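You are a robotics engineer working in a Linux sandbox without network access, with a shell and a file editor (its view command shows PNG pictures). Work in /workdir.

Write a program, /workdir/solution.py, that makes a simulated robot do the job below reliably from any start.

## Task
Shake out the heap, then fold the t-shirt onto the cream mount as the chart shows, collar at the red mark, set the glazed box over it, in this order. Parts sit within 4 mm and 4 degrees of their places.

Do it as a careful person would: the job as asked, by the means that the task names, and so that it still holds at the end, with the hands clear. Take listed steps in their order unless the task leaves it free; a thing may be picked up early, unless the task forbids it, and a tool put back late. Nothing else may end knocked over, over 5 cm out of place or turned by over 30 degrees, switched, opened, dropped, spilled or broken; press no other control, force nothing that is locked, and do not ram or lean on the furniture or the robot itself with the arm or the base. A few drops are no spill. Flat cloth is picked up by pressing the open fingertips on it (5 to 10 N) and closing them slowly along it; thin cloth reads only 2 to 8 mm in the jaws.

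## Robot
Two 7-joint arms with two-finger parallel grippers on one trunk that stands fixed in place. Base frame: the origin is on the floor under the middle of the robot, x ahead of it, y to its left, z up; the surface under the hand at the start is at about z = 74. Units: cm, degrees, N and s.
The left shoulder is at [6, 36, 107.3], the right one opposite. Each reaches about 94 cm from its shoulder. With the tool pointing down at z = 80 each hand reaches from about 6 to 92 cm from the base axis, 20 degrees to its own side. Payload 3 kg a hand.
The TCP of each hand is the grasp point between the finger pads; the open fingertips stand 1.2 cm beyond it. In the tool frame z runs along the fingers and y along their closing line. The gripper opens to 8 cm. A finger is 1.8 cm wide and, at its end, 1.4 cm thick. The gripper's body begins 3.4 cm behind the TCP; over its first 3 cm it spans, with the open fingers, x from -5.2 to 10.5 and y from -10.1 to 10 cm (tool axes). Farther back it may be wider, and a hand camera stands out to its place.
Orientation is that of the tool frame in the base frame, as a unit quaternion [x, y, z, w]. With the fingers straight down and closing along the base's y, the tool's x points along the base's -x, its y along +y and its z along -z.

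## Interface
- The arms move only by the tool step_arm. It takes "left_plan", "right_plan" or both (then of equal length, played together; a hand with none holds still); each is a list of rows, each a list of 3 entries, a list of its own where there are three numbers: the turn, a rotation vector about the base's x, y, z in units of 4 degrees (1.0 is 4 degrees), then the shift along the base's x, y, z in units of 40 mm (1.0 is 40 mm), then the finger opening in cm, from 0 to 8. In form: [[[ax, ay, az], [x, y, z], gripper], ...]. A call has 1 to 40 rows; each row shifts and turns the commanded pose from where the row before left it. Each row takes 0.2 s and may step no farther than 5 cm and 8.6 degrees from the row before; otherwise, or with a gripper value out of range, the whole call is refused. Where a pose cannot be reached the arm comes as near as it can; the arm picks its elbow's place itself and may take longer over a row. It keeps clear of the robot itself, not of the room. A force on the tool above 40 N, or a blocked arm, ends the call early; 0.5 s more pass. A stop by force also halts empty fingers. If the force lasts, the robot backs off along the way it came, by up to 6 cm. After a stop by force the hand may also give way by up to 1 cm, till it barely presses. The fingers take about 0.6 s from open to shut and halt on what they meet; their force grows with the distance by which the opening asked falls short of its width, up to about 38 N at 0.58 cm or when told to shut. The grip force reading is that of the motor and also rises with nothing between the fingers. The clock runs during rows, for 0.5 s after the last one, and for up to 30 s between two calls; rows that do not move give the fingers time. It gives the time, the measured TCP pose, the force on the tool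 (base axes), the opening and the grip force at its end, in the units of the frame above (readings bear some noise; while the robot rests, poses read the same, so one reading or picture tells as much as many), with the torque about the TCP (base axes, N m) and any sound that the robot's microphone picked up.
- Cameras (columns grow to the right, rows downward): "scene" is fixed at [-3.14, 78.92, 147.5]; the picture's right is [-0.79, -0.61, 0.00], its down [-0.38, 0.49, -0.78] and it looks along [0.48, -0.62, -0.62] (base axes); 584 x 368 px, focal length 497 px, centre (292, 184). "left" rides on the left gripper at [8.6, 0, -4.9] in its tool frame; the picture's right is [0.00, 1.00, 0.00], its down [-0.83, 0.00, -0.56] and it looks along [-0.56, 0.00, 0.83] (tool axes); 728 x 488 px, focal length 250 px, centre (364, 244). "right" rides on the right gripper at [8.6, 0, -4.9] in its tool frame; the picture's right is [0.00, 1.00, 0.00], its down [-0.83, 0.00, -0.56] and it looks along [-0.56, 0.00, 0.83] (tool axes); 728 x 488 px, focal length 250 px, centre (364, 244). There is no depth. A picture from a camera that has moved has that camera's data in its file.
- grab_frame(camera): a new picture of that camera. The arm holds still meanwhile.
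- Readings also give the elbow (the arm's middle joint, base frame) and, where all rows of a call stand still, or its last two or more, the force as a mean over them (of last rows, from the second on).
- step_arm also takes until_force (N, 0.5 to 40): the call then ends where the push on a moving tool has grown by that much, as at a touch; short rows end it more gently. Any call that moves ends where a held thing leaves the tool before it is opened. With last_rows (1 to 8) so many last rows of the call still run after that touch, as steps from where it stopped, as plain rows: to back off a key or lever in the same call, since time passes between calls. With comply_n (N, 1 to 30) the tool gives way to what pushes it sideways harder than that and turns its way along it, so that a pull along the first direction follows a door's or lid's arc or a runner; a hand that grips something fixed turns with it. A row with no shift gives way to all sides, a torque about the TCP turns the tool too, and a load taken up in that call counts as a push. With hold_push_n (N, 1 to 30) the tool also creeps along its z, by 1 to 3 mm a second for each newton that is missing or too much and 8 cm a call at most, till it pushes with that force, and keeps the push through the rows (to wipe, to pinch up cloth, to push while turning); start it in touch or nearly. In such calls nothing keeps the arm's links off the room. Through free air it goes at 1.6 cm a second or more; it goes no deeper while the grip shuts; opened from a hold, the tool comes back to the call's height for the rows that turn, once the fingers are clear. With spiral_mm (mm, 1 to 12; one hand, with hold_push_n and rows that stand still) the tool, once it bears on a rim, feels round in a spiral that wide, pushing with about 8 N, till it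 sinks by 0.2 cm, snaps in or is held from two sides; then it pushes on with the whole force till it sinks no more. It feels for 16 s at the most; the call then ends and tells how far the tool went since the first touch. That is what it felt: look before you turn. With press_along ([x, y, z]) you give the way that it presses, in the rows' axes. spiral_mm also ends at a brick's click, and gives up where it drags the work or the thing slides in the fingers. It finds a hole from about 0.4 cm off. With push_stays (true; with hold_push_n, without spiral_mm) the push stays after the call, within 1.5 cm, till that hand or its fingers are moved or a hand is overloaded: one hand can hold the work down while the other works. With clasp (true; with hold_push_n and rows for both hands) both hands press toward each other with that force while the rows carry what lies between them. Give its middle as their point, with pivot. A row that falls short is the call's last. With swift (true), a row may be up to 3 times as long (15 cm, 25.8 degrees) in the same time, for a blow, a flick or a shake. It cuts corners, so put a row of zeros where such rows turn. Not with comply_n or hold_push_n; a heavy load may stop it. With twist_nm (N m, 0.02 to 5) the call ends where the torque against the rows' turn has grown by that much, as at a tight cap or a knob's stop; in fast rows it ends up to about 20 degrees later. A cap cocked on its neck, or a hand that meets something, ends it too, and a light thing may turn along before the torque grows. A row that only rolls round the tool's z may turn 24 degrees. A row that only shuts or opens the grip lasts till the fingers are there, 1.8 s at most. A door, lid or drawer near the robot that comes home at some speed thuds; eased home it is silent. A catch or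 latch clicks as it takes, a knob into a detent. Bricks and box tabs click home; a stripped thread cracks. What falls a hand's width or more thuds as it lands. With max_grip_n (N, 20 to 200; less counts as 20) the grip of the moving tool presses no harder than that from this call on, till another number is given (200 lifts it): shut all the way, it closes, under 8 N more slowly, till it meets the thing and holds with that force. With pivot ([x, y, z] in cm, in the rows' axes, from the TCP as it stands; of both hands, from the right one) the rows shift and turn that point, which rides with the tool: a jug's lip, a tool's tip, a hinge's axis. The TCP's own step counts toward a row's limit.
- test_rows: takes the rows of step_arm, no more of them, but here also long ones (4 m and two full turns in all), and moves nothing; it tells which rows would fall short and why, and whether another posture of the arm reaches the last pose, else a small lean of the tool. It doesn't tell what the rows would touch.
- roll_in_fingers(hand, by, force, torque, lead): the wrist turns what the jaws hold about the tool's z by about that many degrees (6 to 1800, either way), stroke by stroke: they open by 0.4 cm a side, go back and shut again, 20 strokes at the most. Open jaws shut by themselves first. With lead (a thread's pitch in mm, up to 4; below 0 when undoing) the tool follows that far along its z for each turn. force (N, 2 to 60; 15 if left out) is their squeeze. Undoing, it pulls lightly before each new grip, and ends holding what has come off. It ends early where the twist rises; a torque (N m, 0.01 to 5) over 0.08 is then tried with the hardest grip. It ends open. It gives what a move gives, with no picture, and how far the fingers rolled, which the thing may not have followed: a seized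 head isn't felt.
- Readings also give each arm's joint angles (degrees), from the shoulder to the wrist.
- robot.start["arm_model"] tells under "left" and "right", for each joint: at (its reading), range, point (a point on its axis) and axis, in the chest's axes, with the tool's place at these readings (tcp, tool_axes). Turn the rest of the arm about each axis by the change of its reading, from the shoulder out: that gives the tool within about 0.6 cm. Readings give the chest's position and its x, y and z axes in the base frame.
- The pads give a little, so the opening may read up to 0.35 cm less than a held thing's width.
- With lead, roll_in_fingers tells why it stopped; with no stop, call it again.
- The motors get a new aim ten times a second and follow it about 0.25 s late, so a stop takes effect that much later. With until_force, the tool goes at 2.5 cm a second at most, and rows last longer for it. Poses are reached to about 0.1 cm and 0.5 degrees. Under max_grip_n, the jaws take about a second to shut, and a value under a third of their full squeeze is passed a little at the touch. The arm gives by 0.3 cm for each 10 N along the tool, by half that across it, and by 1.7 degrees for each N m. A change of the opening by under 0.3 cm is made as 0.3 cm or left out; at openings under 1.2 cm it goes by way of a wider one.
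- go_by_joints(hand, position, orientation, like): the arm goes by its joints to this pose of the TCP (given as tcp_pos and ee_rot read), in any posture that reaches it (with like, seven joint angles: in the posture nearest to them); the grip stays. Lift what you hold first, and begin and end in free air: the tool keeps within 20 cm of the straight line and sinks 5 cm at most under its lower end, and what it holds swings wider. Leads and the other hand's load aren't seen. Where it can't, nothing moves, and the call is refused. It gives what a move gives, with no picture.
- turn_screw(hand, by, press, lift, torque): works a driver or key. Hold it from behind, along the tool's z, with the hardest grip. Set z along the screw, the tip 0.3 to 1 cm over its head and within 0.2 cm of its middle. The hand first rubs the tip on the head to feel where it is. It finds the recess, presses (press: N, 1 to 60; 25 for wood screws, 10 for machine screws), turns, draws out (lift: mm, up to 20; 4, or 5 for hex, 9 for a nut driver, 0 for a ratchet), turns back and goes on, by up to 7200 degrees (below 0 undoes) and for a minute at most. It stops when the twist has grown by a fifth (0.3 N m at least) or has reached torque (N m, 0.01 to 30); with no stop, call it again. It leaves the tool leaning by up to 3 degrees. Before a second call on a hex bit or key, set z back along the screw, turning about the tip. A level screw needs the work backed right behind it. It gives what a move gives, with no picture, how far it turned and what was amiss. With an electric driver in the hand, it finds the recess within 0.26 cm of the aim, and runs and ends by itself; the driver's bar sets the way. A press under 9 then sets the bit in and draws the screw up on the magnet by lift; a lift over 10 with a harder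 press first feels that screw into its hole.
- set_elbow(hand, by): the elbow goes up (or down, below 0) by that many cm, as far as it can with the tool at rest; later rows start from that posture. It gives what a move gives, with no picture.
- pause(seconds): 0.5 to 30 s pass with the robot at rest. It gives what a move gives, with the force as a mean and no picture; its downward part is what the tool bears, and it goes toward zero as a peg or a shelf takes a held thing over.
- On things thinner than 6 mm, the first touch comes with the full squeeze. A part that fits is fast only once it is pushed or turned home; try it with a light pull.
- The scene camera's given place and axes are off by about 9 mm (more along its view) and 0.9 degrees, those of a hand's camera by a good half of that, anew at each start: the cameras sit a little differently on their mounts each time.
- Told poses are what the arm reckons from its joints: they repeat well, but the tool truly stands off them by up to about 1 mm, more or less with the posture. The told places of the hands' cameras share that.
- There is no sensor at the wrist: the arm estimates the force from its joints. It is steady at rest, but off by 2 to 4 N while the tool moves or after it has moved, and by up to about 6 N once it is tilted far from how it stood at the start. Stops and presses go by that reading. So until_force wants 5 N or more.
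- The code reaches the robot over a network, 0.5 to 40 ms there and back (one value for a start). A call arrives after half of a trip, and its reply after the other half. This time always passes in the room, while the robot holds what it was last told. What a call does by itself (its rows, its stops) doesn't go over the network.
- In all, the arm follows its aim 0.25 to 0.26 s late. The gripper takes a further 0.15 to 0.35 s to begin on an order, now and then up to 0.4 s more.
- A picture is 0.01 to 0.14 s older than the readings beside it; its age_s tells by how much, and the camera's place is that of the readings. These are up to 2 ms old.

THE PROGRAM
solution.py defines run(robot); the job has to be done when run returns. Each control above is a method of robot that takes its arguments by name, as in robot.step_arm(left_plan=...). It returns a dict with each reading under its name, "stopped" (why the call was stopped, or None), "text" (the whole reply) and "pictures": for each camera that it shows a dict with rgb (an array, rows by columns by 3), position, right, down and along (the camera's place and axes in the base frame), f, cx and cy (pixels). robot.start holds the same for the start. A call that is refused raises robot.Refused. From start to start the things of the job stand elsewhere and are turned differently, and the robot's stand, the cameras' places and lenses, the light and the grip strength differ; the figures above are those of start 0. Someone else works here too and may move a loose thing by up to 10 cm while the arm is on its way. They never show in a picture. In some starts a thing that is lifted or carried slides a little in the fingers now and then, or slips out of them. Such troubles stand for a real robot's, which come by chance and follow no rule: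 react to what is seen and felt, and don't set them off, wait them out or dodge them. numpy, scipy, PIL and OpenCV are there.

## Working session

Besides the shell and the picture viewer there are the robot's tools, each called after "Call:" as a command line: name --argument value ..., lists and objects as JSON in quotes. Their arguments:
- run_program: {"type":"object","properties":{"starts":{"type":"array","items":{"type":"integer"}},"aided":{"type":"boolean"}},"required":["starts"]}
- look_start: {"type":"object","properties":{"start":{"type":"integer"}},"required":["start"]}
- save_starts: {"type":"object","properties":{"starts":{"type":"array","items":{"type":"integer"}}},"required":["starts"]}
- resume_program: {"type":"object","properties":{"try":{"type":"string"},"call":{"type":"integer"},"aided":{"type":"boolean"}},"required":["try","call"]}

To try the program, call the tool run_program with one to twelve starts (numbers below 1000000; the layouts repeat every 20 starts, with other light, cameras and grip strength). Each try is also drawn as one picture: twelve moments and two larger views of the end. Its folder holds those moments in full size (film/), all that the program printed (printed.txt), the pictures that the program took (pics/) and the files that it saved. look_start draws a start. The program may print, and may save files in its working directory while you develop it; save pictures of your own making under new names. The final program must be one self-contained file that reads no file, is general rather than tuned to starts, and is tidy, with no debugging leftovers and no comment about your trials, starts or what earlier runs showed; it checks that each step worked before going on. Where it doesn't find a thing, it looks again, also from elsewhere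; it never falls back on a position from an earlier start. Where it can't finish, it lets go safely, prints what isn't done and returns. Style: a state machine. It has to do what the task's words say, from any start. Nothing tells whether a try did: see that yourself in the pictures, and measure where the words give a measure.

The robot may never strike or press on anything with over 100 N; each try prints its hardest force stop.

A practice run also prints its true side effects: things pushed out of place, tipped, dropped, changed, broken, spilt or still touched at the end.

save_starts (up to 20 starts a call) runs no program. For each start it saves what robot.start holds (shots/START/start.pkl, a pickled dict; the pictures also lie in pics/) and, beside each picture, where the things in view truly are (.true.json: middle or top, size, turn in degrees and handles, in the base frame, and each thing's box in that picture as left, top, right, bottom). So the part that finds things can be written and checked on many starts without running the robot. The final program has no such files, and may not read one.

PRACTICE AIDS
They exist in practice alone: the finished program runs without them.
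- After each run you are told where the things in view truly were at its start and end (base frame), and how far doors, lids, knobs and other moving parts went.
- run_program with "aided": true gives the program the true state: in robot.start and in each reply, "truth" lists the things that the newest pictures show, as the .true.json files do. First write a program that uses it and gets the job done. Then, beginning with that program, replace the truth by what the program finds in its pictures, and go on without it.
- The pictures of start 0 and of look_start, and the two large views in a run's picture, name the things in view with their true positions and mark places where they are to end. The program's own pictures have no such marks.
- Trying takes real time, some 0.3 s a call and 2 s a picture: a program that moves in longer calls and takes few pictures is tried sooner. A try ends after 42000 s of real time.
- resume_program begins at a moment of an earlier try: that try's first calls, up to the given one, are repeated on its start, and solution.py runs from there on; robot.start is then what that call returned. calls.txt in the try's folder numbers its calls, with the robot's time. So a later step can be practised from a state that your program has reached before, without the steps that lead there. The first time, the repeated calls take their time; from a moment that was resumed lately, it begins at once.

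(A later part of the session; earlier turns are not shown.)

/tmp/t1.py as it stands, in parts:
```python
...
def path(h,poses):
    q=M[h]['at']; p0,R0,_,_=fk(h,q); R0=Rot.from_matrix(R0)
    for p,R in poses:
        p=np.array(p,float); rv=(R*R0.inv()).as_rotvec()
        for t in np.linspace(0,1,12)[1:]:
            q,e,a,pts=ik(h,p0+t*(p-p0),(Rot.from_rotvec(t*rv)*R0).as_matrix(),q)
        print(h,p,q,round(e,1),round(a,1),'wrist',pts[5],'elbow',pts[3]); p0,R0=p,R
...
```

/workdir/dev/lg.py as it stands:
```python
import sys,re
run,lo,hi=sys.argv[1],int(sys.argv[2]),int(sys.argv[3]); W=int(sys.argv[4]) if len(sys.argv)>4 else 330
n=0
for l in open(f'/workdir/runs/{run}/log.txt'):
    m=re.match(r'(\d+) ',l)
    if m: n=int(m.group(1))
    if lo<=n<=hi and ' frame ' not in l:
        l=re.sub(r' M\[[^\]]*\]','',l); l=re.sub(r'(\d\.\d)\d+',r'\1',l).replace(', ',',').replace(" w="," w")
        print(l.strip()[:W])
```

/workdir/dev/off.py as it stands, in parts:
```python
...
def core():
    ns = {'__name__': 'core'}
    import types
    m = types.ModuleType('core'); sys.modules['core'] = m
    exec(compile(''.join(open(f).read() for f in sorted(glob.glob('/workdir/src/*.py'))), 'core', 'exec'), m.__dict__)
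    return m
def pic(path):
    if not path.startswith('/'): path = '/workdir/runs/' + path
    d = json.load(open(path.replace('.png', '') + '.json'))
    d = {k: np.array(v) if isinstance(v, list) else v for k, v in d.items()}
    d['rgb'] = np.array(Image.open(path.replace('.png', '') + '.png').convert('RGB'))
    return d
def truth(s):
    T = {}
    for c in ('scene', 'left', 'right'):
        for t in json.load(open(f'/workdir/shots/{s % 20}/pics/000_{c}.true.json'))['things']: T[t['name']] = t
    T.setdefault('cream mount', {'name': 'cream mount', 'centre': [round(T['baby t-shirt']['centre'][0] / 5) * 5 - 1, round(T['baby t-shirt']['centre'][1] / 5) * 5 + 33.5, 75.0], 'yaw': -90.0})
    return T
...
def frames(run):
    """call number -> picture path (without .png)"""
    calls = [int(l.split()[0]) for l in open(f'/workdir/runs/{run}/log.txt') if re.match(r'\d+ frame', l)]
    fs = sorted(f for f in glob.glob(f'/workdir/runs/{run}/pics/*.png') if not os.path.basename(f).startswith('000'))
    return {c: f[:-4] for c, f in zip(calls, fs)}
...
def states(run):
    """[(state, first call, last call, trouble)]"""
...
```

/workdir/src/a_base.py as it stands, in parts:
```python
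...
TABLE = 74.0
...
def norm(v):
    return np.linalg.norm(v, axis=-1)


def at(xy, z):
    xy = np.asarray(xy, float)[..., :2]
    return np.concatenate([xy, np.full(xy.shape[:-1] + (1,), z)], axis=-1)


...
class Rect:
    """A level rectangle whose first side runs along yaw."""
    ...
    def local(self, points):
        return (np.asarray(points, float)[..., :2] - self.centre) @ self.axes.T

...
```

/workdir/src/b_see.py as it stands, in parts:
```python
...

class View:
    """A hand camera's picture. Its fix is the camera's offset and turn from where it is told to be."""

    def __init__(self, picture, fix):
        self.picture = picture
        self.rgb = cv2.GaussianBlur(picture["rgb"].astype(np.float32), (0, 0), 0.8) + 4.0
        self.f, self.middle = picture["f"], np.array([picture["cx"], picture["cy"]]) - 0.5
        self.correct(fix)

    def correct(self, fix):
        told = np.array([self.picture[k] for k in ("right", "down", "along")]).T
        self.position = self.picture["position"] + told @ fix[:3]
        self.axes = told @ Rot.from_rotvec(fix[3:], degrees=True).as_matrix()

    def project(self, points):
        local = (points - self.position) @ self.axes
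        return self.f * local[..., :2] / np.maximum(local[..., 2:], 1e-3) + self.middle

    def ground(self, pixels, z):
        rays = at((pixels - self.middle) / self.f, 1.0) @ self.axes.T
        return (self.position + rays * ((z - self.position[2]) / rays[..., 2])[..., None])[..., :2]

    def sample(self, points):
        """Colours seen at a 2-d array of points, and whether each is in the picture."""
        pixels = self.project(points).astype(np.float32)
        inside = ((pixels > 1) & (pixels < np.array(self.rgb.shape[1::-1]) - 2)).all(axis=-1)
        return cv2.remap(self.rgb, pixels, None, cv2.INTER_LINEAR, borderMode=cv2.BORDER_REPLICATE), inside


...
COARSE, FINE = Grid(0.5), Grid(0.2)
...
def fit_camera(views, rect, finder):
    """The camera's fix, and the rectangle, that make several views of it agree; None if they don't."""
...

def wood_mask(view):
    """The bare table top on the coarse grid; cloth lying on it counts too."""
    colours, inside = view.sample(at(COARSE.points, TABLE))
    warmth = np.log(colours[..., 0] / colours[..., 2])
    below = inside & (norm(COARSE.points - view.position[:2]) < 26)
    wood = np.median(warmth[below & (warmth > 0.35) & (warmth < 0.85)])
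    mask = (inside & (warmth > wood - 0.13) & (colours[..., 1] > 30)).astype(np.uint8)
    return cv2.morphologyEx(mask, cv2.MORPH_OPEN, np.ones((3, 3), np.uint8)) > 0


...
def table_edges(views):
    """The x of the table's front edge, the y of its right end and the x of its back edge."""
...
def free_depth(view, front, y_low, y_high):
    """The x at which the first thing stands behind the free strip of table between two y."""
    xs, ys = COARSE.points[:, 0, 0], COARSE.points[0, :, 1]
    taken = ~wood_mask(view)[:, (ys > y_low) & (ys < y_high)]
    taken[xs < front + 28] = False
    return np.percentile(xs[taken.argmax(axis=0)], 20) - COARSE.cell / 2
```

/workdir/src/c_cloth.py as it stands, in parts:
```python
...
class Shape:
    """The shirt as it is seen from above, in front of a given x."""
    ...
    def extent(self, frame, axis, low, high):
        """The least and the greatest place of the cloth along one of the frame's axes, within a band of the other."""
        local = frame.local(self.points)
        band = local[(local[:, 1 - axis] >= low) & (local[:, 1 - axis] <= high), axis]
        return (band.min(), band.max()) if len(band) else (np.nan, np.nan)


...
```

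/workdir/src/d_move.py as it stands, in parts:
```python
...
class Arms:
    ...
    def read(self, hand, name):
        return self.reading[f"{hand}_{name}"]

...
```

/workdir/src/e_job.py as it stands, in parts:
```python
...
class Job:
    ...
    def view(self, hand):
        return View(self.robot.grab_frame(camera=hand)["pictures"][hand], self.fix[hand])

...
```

View /workdir/pics/t.png

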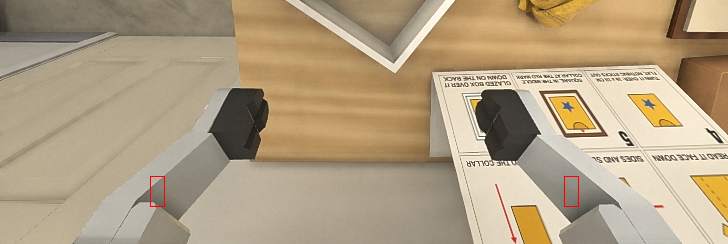

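```bash
cd /workdir; cat > /tmp/me.py <<'E'
import sys; sys.path.insert(0,'/workdir/dev')
from off import *
C=core()
def state(r):
    F=frames(r); m=truth(int(r.split('start')[1]))['cream mount']['centre']; out={}
    for cam,cs,finder in (('left',(3,5,7,9),C.find_mount),('right',(11,13,15,17),C.find_box)):
        vs=[C.View(pic(F[c]),np.zeros(6)) for c in cs]; fix,rect=C.fit_camera(vs,finder(vs[0]),finder); out[cam]=(fix,rect,vs)
    return out
for r,cs in (('015_start127',(161,180,200,220)),('015_start136',(144,163)),('015_start120',(135,159)),('015_start125',(147,))):
    S=state(r); F=frames(r); print(r, 'fix',S['left'][0].round(3).tolist(),S['right'][0].round(3).tolist(),S['left'][1], C.table_edges(S['right'][2]))
    for c in cs:
        v=C.View(pic(F[c]),S['right'][0]); sh=C.Shape(v,74.4,70 if '127' not in r else 58); f=C.Rect(np.zeros(2),0,(0,0),74)
        print(c,' '.join('x%d[%.1f %.1f]'%(x,*sh.extent(f,1,x-.3,x+.3)) for x in (25,28,33,38,43,48,52)),'| len',np.round(sh.extent(f,0,-5,5),1))
E
python3 /tmp/me.py; python3 dev/lg.py 015_start127 168 218 260 | grep -v "hand','pos" | sed 's/J\[[^]]*\]//g;s/F\[[^]]*\]//g' | grep -E "^(17[1-8]|19[1-8]|21[1-8])"
```

```text
015_start127 fix [-0.093, -0.181, -0.389, 0.545, 0.186, 0.055] [0.59, 0.001, 0.229, 0.297, 0.421, 0.074] Rect(centre=array([44.00685762, 58.45862508]), yaw=np.float64(-0.06746346618964835), size=(22.0, 19.0), z=75.5) (np.float64(23.5), np.float64(-31.5), np.float64(84.5))
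161 x25[-12.8 12.6] x28[-13.0 12.8] x33[-12.6 13.2] x38[-12.6 13.6] x43[-14.2 17.4] x48[-15.8 18.0] x52[-13.6 16.0] | len [22.2 56.8]
180 x25[-12.6 7.8] x28[-12.8 7.6] x33[-12.4 7.8] x38[-12.4 7.8] x43[-14.4 7.8] x48[-15.4 8.2] x52[-12.6 8.6] | len [21.8 56.6]
200 x25[-9.6 6.6] x28[-9.2 7.0] x33[-8.2 7.6] x38[-7.4 8.0] x43[-6.4 8.6] x48[-6.4 9.0] x52[-6.2 9.4] | len [21.  56.2]
220 x25[nan nan] x28[nan nan] x33[nan nan] x38[-6.0 7.6] x43[-7.6 8.8] x48[-7.0 9.6] x52[-6.4 10.0] | len [36.4 55. ]
015_start136 fix [0.385, 0.145, 0.177, -0.256, 0.324, -0.264] [-0.201, 0.053, -1.188, 0.529, -0.037, 0.004] Rect(centre=array([44.00392583, 68.47584018]), yaw=np.float64(-0.008440166355251506), size=(22.0, 19.0), z=75.5) (np.float64(23.0), np.float64(-21.5), np.float64(84.0))
144 x25[-11.8 13.4] x28[-11.8 13.6] x33[-12.0 13.4] x38[-12.0 13.6] x43[-12.2 13.6] x48[-14.0 19.8] x52[-15.6 18.4] | len [24.4 58.8]
163 x25[-10.2 10.4] x28[-10.2 10.0] x33[-10.2 9.8] x38[-10.4 10.0] x43[-10.6 10.0] x48[-12.6 10.2] x52[-14.2 10.4] | len [24.2 58.2]
015_start120 fix [0.545, 0.364, -0.16, 0.069, -0.571, -0.517] [-0.079, -0.768, 1.622, 0.383, -0.032, 0.245] Rect(centre=array([43.8471081 , 58.57827822]), yaw=np.float64(0.10269118541694783), size=(22.0, 19.0), z=75.5) (np.float64(23.5), np.float64(-31.5), np.float64(84.5))
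135 x25[-12.2 13.4] x28[-12.6 13.2] x33[-12.8 13.0] x38[-13.0 13.0] x43[-15.0 13.0] x48[-18.0 15.6] x52[-15.8 15.8] | len [22.6 57. ]
159 x25[-12.4 13.2] x28[-12.6 13.0] x33[-13.0 13.0] x38[-13.2 12.8] x43[-16.6 12.6] x48[-18.0 15.6] x52[-15.4 15.6] | len [22.8 57. ]
015_start125 fix [-0.179, -0.134, 0.092, 0.276, 0.383, 0.859] [-0.224, -0.104, 0.424, -0.344, -0.13, 0.006] Rect(centre=array([43.93485807, 58.37667698]), yaw=np.float64(-0.1948359757475657), size=(22.0, 19.0), z=75.5) (np.float64(23.0), np.float64(-31.5), np.float64(84.0))
147 x25[-12.6 11.8] x28[-12.8 12.4] x33[-12.8 12.6] x38[-12.8 12.8] x43[-13.0 12.8] x48[-15.0 14.8] x52[-15.8 16.2] | len [24.6 58.8]
171 t=282.6 w3848 n=3 [] l [43.5,16.1,76.0]  g3.5/0  E19 | r [24.8,12.3,75.9]  g3.5/0  E17
172 t=287.9 w3993 n=10 ['hold_push_n'] l [43.4,16.0,75.5]  g0.3/36  E19 | r [24.8,12.3,75.4]  g0.2/35  E17
175 t=290.1 w4095 n=8 [] l [43.8,3.6,75.8]  g0.3/35  E19 | r [25.0,5.7,75.8]  g0.2/35  E16
178 t=293.8 w4167 n=8 [] l [43.8,10.1,86.7]  g2.5/0  E18 | r [25.2,-5.7,86.7]  g2.6/0  E13
191 t=317.7 w4245 n=3 [] l [24.9,-12.2,76.0]  g3.5/0  E17 | r [44.9,-14.5,76.0]  g3.5/0  E19
192 t=325.6 w4550 n=10 ['hold_push_n'] l [24.9,-12.2,75.4]  g0.4/4  E17 | r [44.8,-14.4,75.7]  g0.5/5  E19
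195 t=327.8 w4623 n=8 [] l [24.7,-7.2,76.1]  g0.2/35  E16 | r [44.2,-3.2,76.2]  g0.2/35  E19
198 t=331.0 w4704 n=8 [] l [24.6,4.3,87.0]  g2.6/0  E10 | r [44.0,-9.7,87.2]  g2.5/0  E18
211 t=357.3 w4791 n=3 [] l [23.0,4.7,76.1]  g3.9/0  E24 | r [23.0,-7.7,76.1]  g4.0/0  E5
212 t=366.2 w4976 n=10 ['hold_push_n'] l [22.9,4.5,75.6]  g0.6/5  E24 | r [23.0,-7.6,75.6]  g0.3/35  E6
215 t=370.1 w5058 n=16 [] l [48.7,6.8,77.0]  g0.3/35  E20 | r [50.7,-5.2,77.0]  g0.3/35  E-2
218 t=372.7 w5110 n=7 [] l [48.7,15.8,87.9]  g2.5/0  E13 | r [50.7,-14.2,87.9]  g2.5/0  E-0
```

```bash
cd /workdir; cp -r src src_v15; python3 - <<'E'
import re
def sub(path, old, new, count=1):
    s=open(path).read(); assert old in s, (path, old); open(path,'w').write(s.replace(old,new,count))
# ---- colour balance
sub('src/b_see.py','''class View:
    """A hand camera's picture. Its fix is the camera's offset and turn from where it is told to be."""

    def __init__(self, picture, fix):
        self.picture = picture
        self.rgb = cv2.GaussianBlur(picture["rgb"].astype(np.float32), (0, 0), 0.8) + 4.0
''','''WOOD_TINT = np.array([1.25, 1.05, 0.76])


class View:
    """A hand camera's picture. Fix is the camera's offset and turn from where it is told to be; gains undo its colour cast."""

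    def __init__(self, picture, fix, gains=1.0):
        self.picture = picture
        self.rgb = (cv2.GaussianBlur(picture["rgb"].astype(np.float32), (0, 0), 0.8) + 4.0) * np.float32(gains)
''')
sub('src/b_see.py','''def wood_mask(view):
    """The bare table top on the coarse grid; cloth lying on it counts too."""
    colours, inside = view.sample(at(COARSE.points, TABLE))
    warmth = np.log(colours[..., 0] / colours[..., 2])
    below = inside & (norm(COARSE.points - view.position[:2]) < 26)
    wood = np.median(warmth[below & (warmth > 0.35) & (warmth < 0.85)])
    mask = (inside & (warmth > wood - 0.13) & (colours[..., 1] > 30)).astype(np.uint8)
''','''def colour_gains(views, rect):
    """The gains that give the table round this rectangle the tint of wood."""
    outward = (np.abs(rect.local(COARSE.points)) - np.array(rect.size) / 2).max(axis=-1)
    ring = (outward > 4) & (outward < 9)
    colours = np.vstack([colours[inside & ring] for colours, inside in (view.sample(at(COARSE.points, TABLE)) for view in views)])
    tints = colours / np.cbrt(colours.prod(axis=1, keepdims=True))
    tint = np.median(tints, axis=0)
    for _ in range(5):
        tint = np.median(tints[np.argsort(norm(tints - tint))[:len(tints) // 3]], axis=0)
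    return WOOD_TINT / tint


def wood_mask(view):
    """The bare table top on the coarse grid; cloth lying on it counts too."""
    colours, inside = view.sample(at(COARSE.points, TABLE))
    warm = colours[..., 0] / colours[..., 2] > 0.86 * WOOD_TINT[0] / WOOD_TINT[2]
    mask = (inside & warm & (colours[..., 1] > 30)).astype(np.uint8)
''')
E
cat > /tmp/wb2.py <<'E'
import sys; sys.path.insert(0,'/workdir/dev')
from off import *
import pickle
C=core(); out={}
for r in sorted(glob.glob('/workdir/runs/01[0-5]_start*')):
    r=os.path.basename(r); s=int(r.split('start')[1]); T=truth(s); m=np.array(T['cream mount']['centre'])
    try: F=frames(r)
    except Exception: continue
    if not all(c in F for c in (3,5,7,9,11,13,15,17)): continue
    S={}
    for cam,cs,finder in (('left',(3,5,7,9),C.find_mount),('right',(11,13,15,17),C.find_box)):
        vs=[C.View(pic(F[c]),np.zeros(6)) for c in cs]; f=C.fit_camera(vs,finder(vs[0]),finder)
        if not f: print(r,cam,'nofit'); break
        g=C.colour_gains(vs,f[1]); S[cam]=(f[0],g,f[1].centre,f[1].yaw)
    else:
        vs=[C.View(v.picture,f[0],g) for v in vs]; e=np.array(C.table_edges(vs)); S['edges']=e; far=None
        st=[x for x in states(r) if x[0]=='park_box']
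        if st:
            c=max([c for c in F if c<=st[-1][2]]); far=C.free_depth(C.View(pic(F[c]),f[0],g),e[0],e[1]+3,max(e[1]+22.5,0)+28); S['far']=far
        ch=T.get('folding chart')
        print(r[:3],s,(e-[m[0]-21,m[1]-90,m[0]+40]).round(1),far and ch and round(far-ch['centre'][0]+9.65,1),S['left'][1].round(2),g.round(2),end=' | ' if s%2 else '\n'); out[r]=S
pickle.dump(out,open('/workdir/dev/surveys.pkl','wb'))
E
python3 /tmp/wb2.py
```

```text
010 0 [0. 0. 0.] None [1. 1. 1.] [1.01 1.   0.99]
010 1 [0.  0.  0.5] None [0.97 0.99 1.04] [1.03 0.99 0.98] | 010 46 [ 0.5 -0.5  0.5] None [0.95 0.99 1.06] [0.98 0.99 1.03]
010 52 [0.5 0.  0.5] None [0.94 0.99 1.07] [1.01 0.98 1.  ]
010 53 [0.  0.  0.5] None [1.   1.   0.99] [1.03 1.01 0.96] | 010 54 [ 0.  -0.5  0.5] None [0.97 1.   1.03] [0.99 0.99 1.02]
010 55 [0.  0.  0.5] None [0.93 1.01 1.06] [0.93 1.   1.07] | 010 56 [0. 0. 0.] None [1.03 1.01 0.96] [1.04 1.   0.96]
010 57 [0. 0. 0.] None [1.   0.99 1.01] [0.97 1.01 1.02] | 010 58 [0. 0. 0.] None [0.97 1.   1.03] [0.99 1.   1.  ]
010 59 [0.5 0.  0.5] None [0.91 0.99 1.1 ] [0.96 0.99 1.05] | 011 0 [0.5 0.  0. ] None [1. 1. 1.] [1.01 1.   0.99]
011 1 [0.  0.  0.5] None [0.97 0.99 1.03] [1.03 0.99 0.98] | 011 46 [ 0.5 -0.5  0.5] None [0.95 0.99 1.06] [0.98 0.99 1.03]
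011 48 [0. 0. 0.] None [0.93 0.98 1.09] [0.94 1.   1.06]
011 53 [0.5 0.  0.5] None [1.   1.   0.99] [1.03 1.01 0.96] | 011 55 [0.  0.  0.5] None [0.93 1.01 1.07] [0.94 1.   1.07] | 011 56 [0. 0. 0.] None [1.03 1.01 0.96] [1.04 1.   0.96]
011 57 [0.  0.  0.5] None [1.   0.99 1.01] [0.97 1.01 1.02] | 011 58 [0.  0.  0.5] None [0.97 1.   1.03] [0.99 1.   1.  ]
012 60 [0.  0.  0.5] None [0.95 0.98 1.07] [0.94 1.   1.06]
012 62 [0. 0. 0.] None [1.   0.99 1.  ] [0.99 1.   1.02]
012 67 [0. 0. 0.] None [0.96 1.   1.04] [0.98 1.   1.02] | 012 68 [0.  0.  0.5] None [0.95 1.   1.05] [0.98 0.99 1.03]
012 73 [ 0.  -0.5  0.5] None [0.99 0.99 1.02] [0.98 0.99 1.03] | 012 76 [0.  0.  0.5] None [0.95 1.   1.05] [0.96 1.   1.03]
013 100 [0.5 0.  0. ] None [0.95 1.   1.05] [0.97 1.   1.03]
013 107 [0.  0.  0.5] None [1.   1.01 0.99] [0.99 1.01 0.99] | 013 108 [0.5 0.  0.5] None [1. 1. 1.] [1.   1.01 0.99]
013 60 [0.  0.  0.5] None [0.95 0.98 1.07] [0.94 1.   1.06]
013 67 [0. 0. 0.] None [0.96 1.   1.05] [0.99 1.   1.02] | 013 68 [0.  0.  0.5] None [0.95 0.99 1.05] [0.98 0.99 1.03]
013 80 [0.  0.  0.5] None [0.99 1.01 0.99] [1.04 1.01 0.95]
013 87 [0. 0. 0.] None [1.   0.99 1.01] [1. 1. 1.] | 013 88 [0.5 0.  0.5] None [0.99 1.01 0.99] [1.   1.01 0.99]
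014 60 [0.  0.  0.5] None [0.95 0.98 1.07] [0.94 1.   1.06]
014 62 [0. 0. 0.] None [1.   0.99 1.  ] [0.99 1.   1.02]
014 67 [0. 0. 0.] None [0.96 1.   1.05] [0.98 1.   1.02] | 014 73 [ 0.5 -0.5  0.5] None [0.99 0.99 1.02] [0.98 0.99 1.03] | 014 76 [0. 0. 0.] None [0.95 1.   1.06] [0.96 1.   1.03]
014 80 [0.5 0.  0. ] None [0.99 1.01 0.99] [1.04 1.01 0.95]
014 87 [0. 0. 0.] None [1.   0.99 1.01] [1. 1. 1.] | 014 96 [0.5 0.  0.5] None [1.01 1.   0.99] [0.97 1.01 1.02]
015 120 [0.5 0.  0.5] 0.1 [1.04 0.99 0.96] [1.   1.01 0.99]
015 121 [0.5 0.  0.5] -1.8 [1. 1. 1.] [1.03 1.   0.97] | 015 122 [0.  0.  0.5] 0.6 [0.97 1.   1.03] [0.82 1.02 1.19]
015 123 [0.  0.  0.5] -0.7 [0.95 1.   1.05] [0.96 0.98 1.06] | 015 124 [0.5 0.  0.5] -1.6 [0.96 0.99 1.05] [1.   0.99 1.01]
015 125 [ 0.  -0.5  0.5] -1.7 [0.93 1.   1.07] [1.07 0.99 0.95] | 015 126 [0.5 0.  0. ] None [1.02 0.98 0.99] [1. 1. 1.]
015 127 [0.  0.  0.5] -0.1 [0.94 0.99 1.07] [0.94 1.   1.05] | 015 128 [0.  0.  0.5] -2.3 [0.99 0.99 1.02] [1.02 0.99 0.99]
015 133 [ 0.  -0.5  0.5] -2.0 [0.96 1.   1.04] [0.98 0.99 1.03] | 015 136 [0. 0. 0.] -3.2 [0.97 1.   1.02] [0.98 1.   1.01]
015 139 [0.  0.  0.5] -2.0 [0.98 0.98 1.04] [0.97 0.99 1.04] | 
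```

```bash
cd /workdir; ls; wc -l src/*.py dev/*.py; cat src/a_base.py src/b_see.py
```

```text
dev
pics
runs
shots
solution.py
src
src_v15
start0
    90 src/a_base.py
   203 src/b_see.py
   135 src/c_cloth.py
   145 src/d_move.py
    97 src/e_job.py
   343 src/f_shirt.py
   123 src/g_box.py
    27 src/h_run.py
   113 dev/base.py
    15 dev/c.py
    14 dev/el.py
   269 dev/exp1.py
    36 dev/exp_b2.py
    73 dev/exp_box.py
    49 dev/exp_c.py
    93 dev/exp_dry.py
    43 dev/exp_k.py
    49 dev/hooks.py
    73 dev/kin.py
     9 dev/lg.py
    24 dev/m.py
    12 dev/mflat.py
   220 dev/mock.py
    51 dev/off.py
    20 dev/pick.py
    29 dev/see.py
    25 dev/seq.py
  2380 total
"""Shake out a t-shirt, fold it onto the mount of a box frame and set the glazed box over it.

Units are cm, degrees, N and s, in the base frame. The shirt is spread on the table with its hem
toward the robot, folded there as the chart shows, and turned over as it is laid on the mount.
"""
import math
from dataclasses import dataclass, replace
from itertools import permutations, product

import cv2
import numpy as np
from scipy.ndimage import binary_dilation, binary_fill_holes, distance_transform_edt, map_coordinates
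from scipy.optimize import least_squares
from scipy.spatial.transform import Rotation as Rot
from scipy.stats import theilslopes

HANDS = ("left", "right")
SIDE = {"left": 1, "right": -1}
OTHER = {"left": "right", "right": "left"}
SHOULDER = {hand: np.array([6.0, 36.0 * side, 107.3]) for hand, side in SIDE.items()}
UP = np.array([0.0, 0.0, 1.0])

TABLE = 74.0
BACK_TOP = TABLE + 0.9
MOUNT_TOP = TABLE + 1.5
MOUNT_SIZE = (22.0, 19.0)
BOX_SIZE = (24.8, 21.8)
BOX_HEIGHT = 7.0
BOX_WALL = 1.2


class Trouble(Exception):
    """A step did not work."""


# ---------------------------------------------------------------- geometry

def about(axis, angle):
    return Rot.from_rotvec(np.asarray(axis, float) / np.linalg.norm(axis) * angle, degrees=True)


def tool(yaw=0.0, pitch=0.0, roll=0.0):
    """Fingers down, camera toward the robot. Pitch swings the tips to -x, roll to +y; then yaw."""
    return Rot.from_euler("ZXY", [yaw, roll, pitch], degrees=True) * Rot.from_quat([0, 1, 0, 0])


def heading(angle):
    return np.array([math.cos(math.radians(angle)), math.sin(math.radians(angle))])


def angle_of(v):
    return math.degrees(math.atan2(v[1], v[0]))


def wrap(angle, period=360.0, near=0.0):
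    return (angle - near + period / 2) % period - period / 2 + near


def norm(v):
    return np.linalg.norm(v, axis=-1)


def at(xy, z):
    xy = np.asarray(xy, float)[..., :2]
    return np.concatenate([xy, np.full(xy.shape[:-1] + (1,), z)], axis=-1)


@dataclass
class Rect:
    """A level rectangle whose first side runs along yaw."""
    centre: np.ndarray
    yaw: float
    size: tuple
    z: float

    @property
    def axes(self):
        return np.array([heading(self.yaw), heading(self.yaw + 90)])

    def world(self, local):
        return self.centre + np.asarray(local, float) @ self.axes

    def local(self, points):
        return (np.asarray(points, float)[..., :2] - self.centre) @ self.axes.T

    def border(self, count):
        """Points along the four sides and their outward normals, in the rectangle's own axes."""
        half, along = np.array(self.size) / 2, np.linspace(-0.88, 0.88, count)[:, None]
        normals = np.array([[1.0, 0], [0, 1], [-1, 0], [0, -1]])
        return np.vstack([(n + along * n[::-1]) * half for n in normals]), np.repeat(normals, count, axis=0)


# ---------------------------------------------------------------- pictures

WOOD_TINT = np.array([1.25, 1.05, 0.76])


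class View:
    """A hand camera's picture. Fix is the camera's offset and turn from where it is told to be; gains undo its colour cast."""

    def __init__(self, picture, fix, gains=1.0):
        self.picture = picture
        self.rgb = (cv2.GaussianBlur(picture["rgb"].astype(np.float32), (0, 0), 0.8) + 4.0) * np.float32(gains)
        self.f, self.middle = picture["f"], np.array([picture["cx"], picture["cy"]]) - 0.5
        self.correct(fix)

    def correct(self, fix):
        told = np.array([self.picture[k] for k in ("right", "down", "along")]).T
        self.position = self.picture["position"] + told @ fix[:3]
        self.axes = told @ Rot.from_rotvec(fix[3:], degrees=True).as_matrix()

    def project(self, points):
        local = (points - self.position) @ self.axes
        return self.f * local[..., :2] / np.maximum(local[..., 2:], 1e-3) + self.middle

    def ground(self, pixels, z):
        rays = at((pixels - self.middle) / self.f, 1.0) @ self.axes.T
        return (self.position + rays * ((z - self.position[2]) / rays[..., 2])[..., None])[..., :2]

    def sample(self, points):
        """Colours seen at a 2-d array of points, and whether each is in the picture."""
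        pixels = self.project(points).astype(np.float32)
        inside = ((pixels > 1) & (pixels < np.array(self.rgb.shape[1::-1]) - 2)).all(axis=-1)
        return cv2.remap(self.rgb, pixels, None, cv2.INTER_LINEAR, borderMode=cv2.BORDER_REPLICATE), inside


class Grid:
    """A map of the table seen from above: rows run along x, columns along y."""

    def __init__(self, cell):
        self.cell, self.origin = cell, np.array([5.0, -45.0])
        self.points = self.world(np.moveaxis(np.indices((int(95 / cell), int(155 / cell))), 0, -1))

    def world(self, cells):
        return self.origin + self.cell * np.asarray(cells, float)

    def outline(self, mask):
        contour = max(cv2.findContours(mask.astype(np.uint8), cv2.RETR_EXTERNAL, cv2.CHAIN_APPROX_NONE)[0], key=len)
        return self.world(contour[:, 0, ::-1])


COARSE, FINE = Grid(0.5), Grid(0.2)


def search_rect(view, size, z, bands):
    """The level rectangle that best matches bands of (from, to, weight), measured outward from its edge."""
    colours, inside = view.sample(at(COARSE.points, z))
    blue = np.log(colours[..., 2])
    blue = np.where(inside, blue, np.median(blue[inside])).astype(np.float32)
    reach = int((norm(np.array(size)) / 2 + 4) / COARSE.cell)
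    offsets = (np.moveaxis(np.indices((2 * reach + 1,) * 2), 0, -1) - reach) * COARSE.cell
    best_score, best = -np.inf, None
    for yaw in range(-90, 90, 4):
        rect = Rect(np.zeros(2), yaw, size, z)
        outward = np.abs(rect.local(offsets)) - np.array(size) / 2
        halves = []
        for axis in (0, 1):
            masks = [(outward[..., axis] >= a) & (outward[..., axis] < b) & (outward[..., 1 - axis] < 0) for a, b, _ in bands]
            kernel = sum(weight * mask / mask.sum() for mask, (_, _, weight) in zip(masks, bands))
            halves.append(cv2.filter2D(blue, -1, kernel.astype(np.float32)))
        score = np.minimum(*halves) + 0.3 * np.maximum(*halves)
        cell = np.unravel_index(score.argmax(), score.shape)
        if score[cell] > best_score:
            best_score, best = score[cell], replace(rect, centre=COARSE.world(cell))
    return best


def edge_points(view, rect, reach, count=24):
    """Where bright turns dark across the rectangle's border: pixels, with the outward normal of their side."""
    spots, normals = rect.border(count)
    steps = np.arange(-reach - 0.25, reach + 0.25, 0.03)
    colours, inside = view.sample(at(rect.world(spots[:, None] + steps[:, None] * normals[:, None]), rect.z))
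    blue = colours[..., 2]
    fall = blue[:, :-12] - blue[:, 12:]
    peak, rows = fall.argmax(axis=1), np.arange(len(spots))
    near = np.abs(np.arange(fall.shape[1]) - peak[:, None]) < 12
    weights = np.maximum(fall - 0.6 * fall[rows, peak][:, None], 1e-6) * near
    offsets = (weights * steps[6:-6]).sum(axis=1) / weights.sum(axis=1)
    good = inside.all(axis=1) & (fall[rows, peak] > 0.1 * blue[rows, peak])
    return view.project(at(rect.world(spots + offsets[:, None] * normals), rect.z))[good], normals[good]


def edge_errors(view, rect, pixels, normals):
    local = rect.local(view.ground(pixels, rect.z))
    return (local * normals).sum(axis=1) - np.abs(normals) @ np.array(rect.size) / 2


def fit_rect(view, rect, sides=3):
    """The rectangle moved onto its edges in the picture; None where fewer of its sides show."""
    for reach in (1.2, 0.6, 0.4):
        pixels, normals = edge_points(view, rect, reach)
        if len(pixels) < 14:
            return None

        def errors(p):
            return np.append(edge_errors(view, replace(rect, centre=p[:2], yaw=p[2]), pixels, normals) - p[3], p[3])

        fit = least_squares(errors, [*rect.centre, rect.yaw, 0.0], loss="cauchy", f_scale=0.12)
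        rect = replace(rect, centre=fit.x[:2], yaw=fit.x[2])
    close = normals[np.abs(fit.fun[:-1]) < 0.2]
    shown = np.array([(close @ n > 0.5).sum() >= 8 for n in ([1, 0], [0, 1], [-1, 0], [0, -1])])
    return rect if shown.sum() >= sides and shown[::2].any() and shown[1::2].any() and abs(fit.x[3]) < 0.7 else None


def find_mount(view):
    return fit_rect(view, search_rect(view, MOUNT_SIZE, MOUNT_TOP, [(-2, 0, 0.5), (0, 1.5, -1), (2.2, 3.5, 0.5)]))


def find_box(view, foot=TABLE):
    return fit_rect(view, search_rect(view, BOX_SIZE, foot + BOX_HEIGHT, [(-2.6, -1.6, -0.5), (-1.2, 0, 1), (0.4, 1.5, -0.5)]))


def fit_camera(views, rect, finder):
    """The camera's fix, and the rectangle, that make several views of it agree; None if they don't."""
    p = np.array([*np.zeros(6), *rect.centre, rect.yaw, 0.0])

    def errors(p, scale):
        fitted, parts = replace(rect, centre=p[6:8], yaw=p[8]), []
        for view in views:
            view.correct(p[:6])
        for view, edge in edges:
            parts.append(edge_errors(view, fitted, *edge) - p[9] * (view.position[2] - rect.z) / 30)
        parts = np.concatenate(parts)
        return np.concatenate([np.sign(parts) * scale * np.sqrt(np.log1p((parts / scale) ** 2)), 0.1 * p[:6], p[9:]])

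    for scales in ((1.0, 0.2), (0.2, 0.05)):
        found = [(view, fit_rect(view, rect, sides=4) or finder(view)) for view in views]
        edges = [(view, edge_points(view, replace(r, yaw=wrap(r.yaw, 180, rect.yaw)), 0.4)) for view, r in found if r]
        if len(edges) < 3:
            return None
        for scale in scales:
            p = least_squares(errors, p, args=(scale,)).x
        misfit, rect = np.median(np.abs(errors(p, 1.0))), replace(rect, centre=p[6:8], yaw=p[8])
    return (p[:6], rect) if misfit < 0.06 and np.abs(p[:6]).max() < 2.8 else None


def rim_heights(views, box):
    """The heights of the rim's four corners, from views taken from different places."""
    edges = [edge_points(view, box, 0.9) for view in views]

    def errors(p):
        rect, parts = replace(box, centre=p[:2], yaw=p[2]), []
        for view, (pixels, normals) in zip(views, edges):
            z = p[3] + rect.local(view.ground(pixels, p[3])) @ p[4:6]
            parts.append(edge_errors(view, replace(rect, z=z), pixels, normals) - p[6])
        return np.concatenate(parts)

    p = least_squares(errors, [*box.centre, box.yaw, box.z, 0, 0, 0], loss="cauchy", f_scale=0.08).x
    corners = np.array([[1, 1], [1, -1], [-1, 1], [-1, -1]]) * np.array(box.size) / 2
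    return replace(box, centre=p[:2], yaw=p[2]), p[3] + corners @ p[4:6]


def colour_gains(views, rect):
    """The gains that give the table round this rectangle the tint of wood."""
    outward = (np.abs(rect.local(COARSE.points)) - np.array(rect.size) / 2).max(axis=-1)
    ring = (outward > 4) & (outward < 9)
    colours = np.vstack([colours[inside & ring] for colours, inside in (view.sample(at(COARSE.points, TABLE)) for view in views)])
    tints = colours / np.cbrt(colours.prod(axis=1, keepdims=True))
    tint = np.median(tints, axis=0)
    for _ in range(5):
        tint = np.median(tints[np.argsort(norm(tints - tint))[:len(tints) // 3]], axis=0)
    return WOOD_TINT / tint


def wood_mask(view):
    """The bare table top on the coarse grid; cloth lying on it counts too."""
    colours, inside = view.sample(at(COARSE.points, TABLE))
    warm = colours[..., 0] / colours[..., 2] > 0.86 * WOOD_TINT[0] / WOOD_TINT[2]
    mask = (inside & warm & (colours[..., 1] > 30)).astype(np.uint8)
    return cv2.morphologyEx(mask, cv2.MORPH_OPEN, np.ones((3, 3), np.uint8)) > 0


def largest(mask):
    count, labels, stats, _ = cv2.connectedComponentsWithStats(mask.astype(np.uint8), connectivity=4)
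    return labels == 1 + stats[1:, cv2.CC_STAT_AREA].argmax() if count > 1 else mask


def table_edges(views):
    """The x of the table's front edge, the y of its right end and the x of its back edge."""
    top = largest(sum(wood_mask(view).astype(int) for view in views) >= 2)
    xs, ys = COARSE.points[:, 0, 0], COARSE.points[0, :, 1]
    front = np.median(xs[top.argmax(axis=0)][top.sum(axis=0) > 20])
    right = np.median(ys[top.argmax(axis=1)][top.sum(axis=1) > 20])
    corner = (ys > right + 2) & (ys < right + 16)
    return front, right, np.percentile(xs[::-1][top[::-1].argmax(axis=0)][corner], 70)


def free_depth(view, front, y_low, y_high):
    """The x at which the first thing stands behind the free strip of table between two y."""
    xs, ys = COARSE.points[:, 0, 0], COARSE.points[0, :, 1]
    taken = ~wood_mask(view)[:, (ys > y_low) & (ys < y_high)]
    taken[xs < front + 28] = False
    return np.percentile(xs[taken.argmax(axis=0)], 20) - COARSE.cell / 2
```

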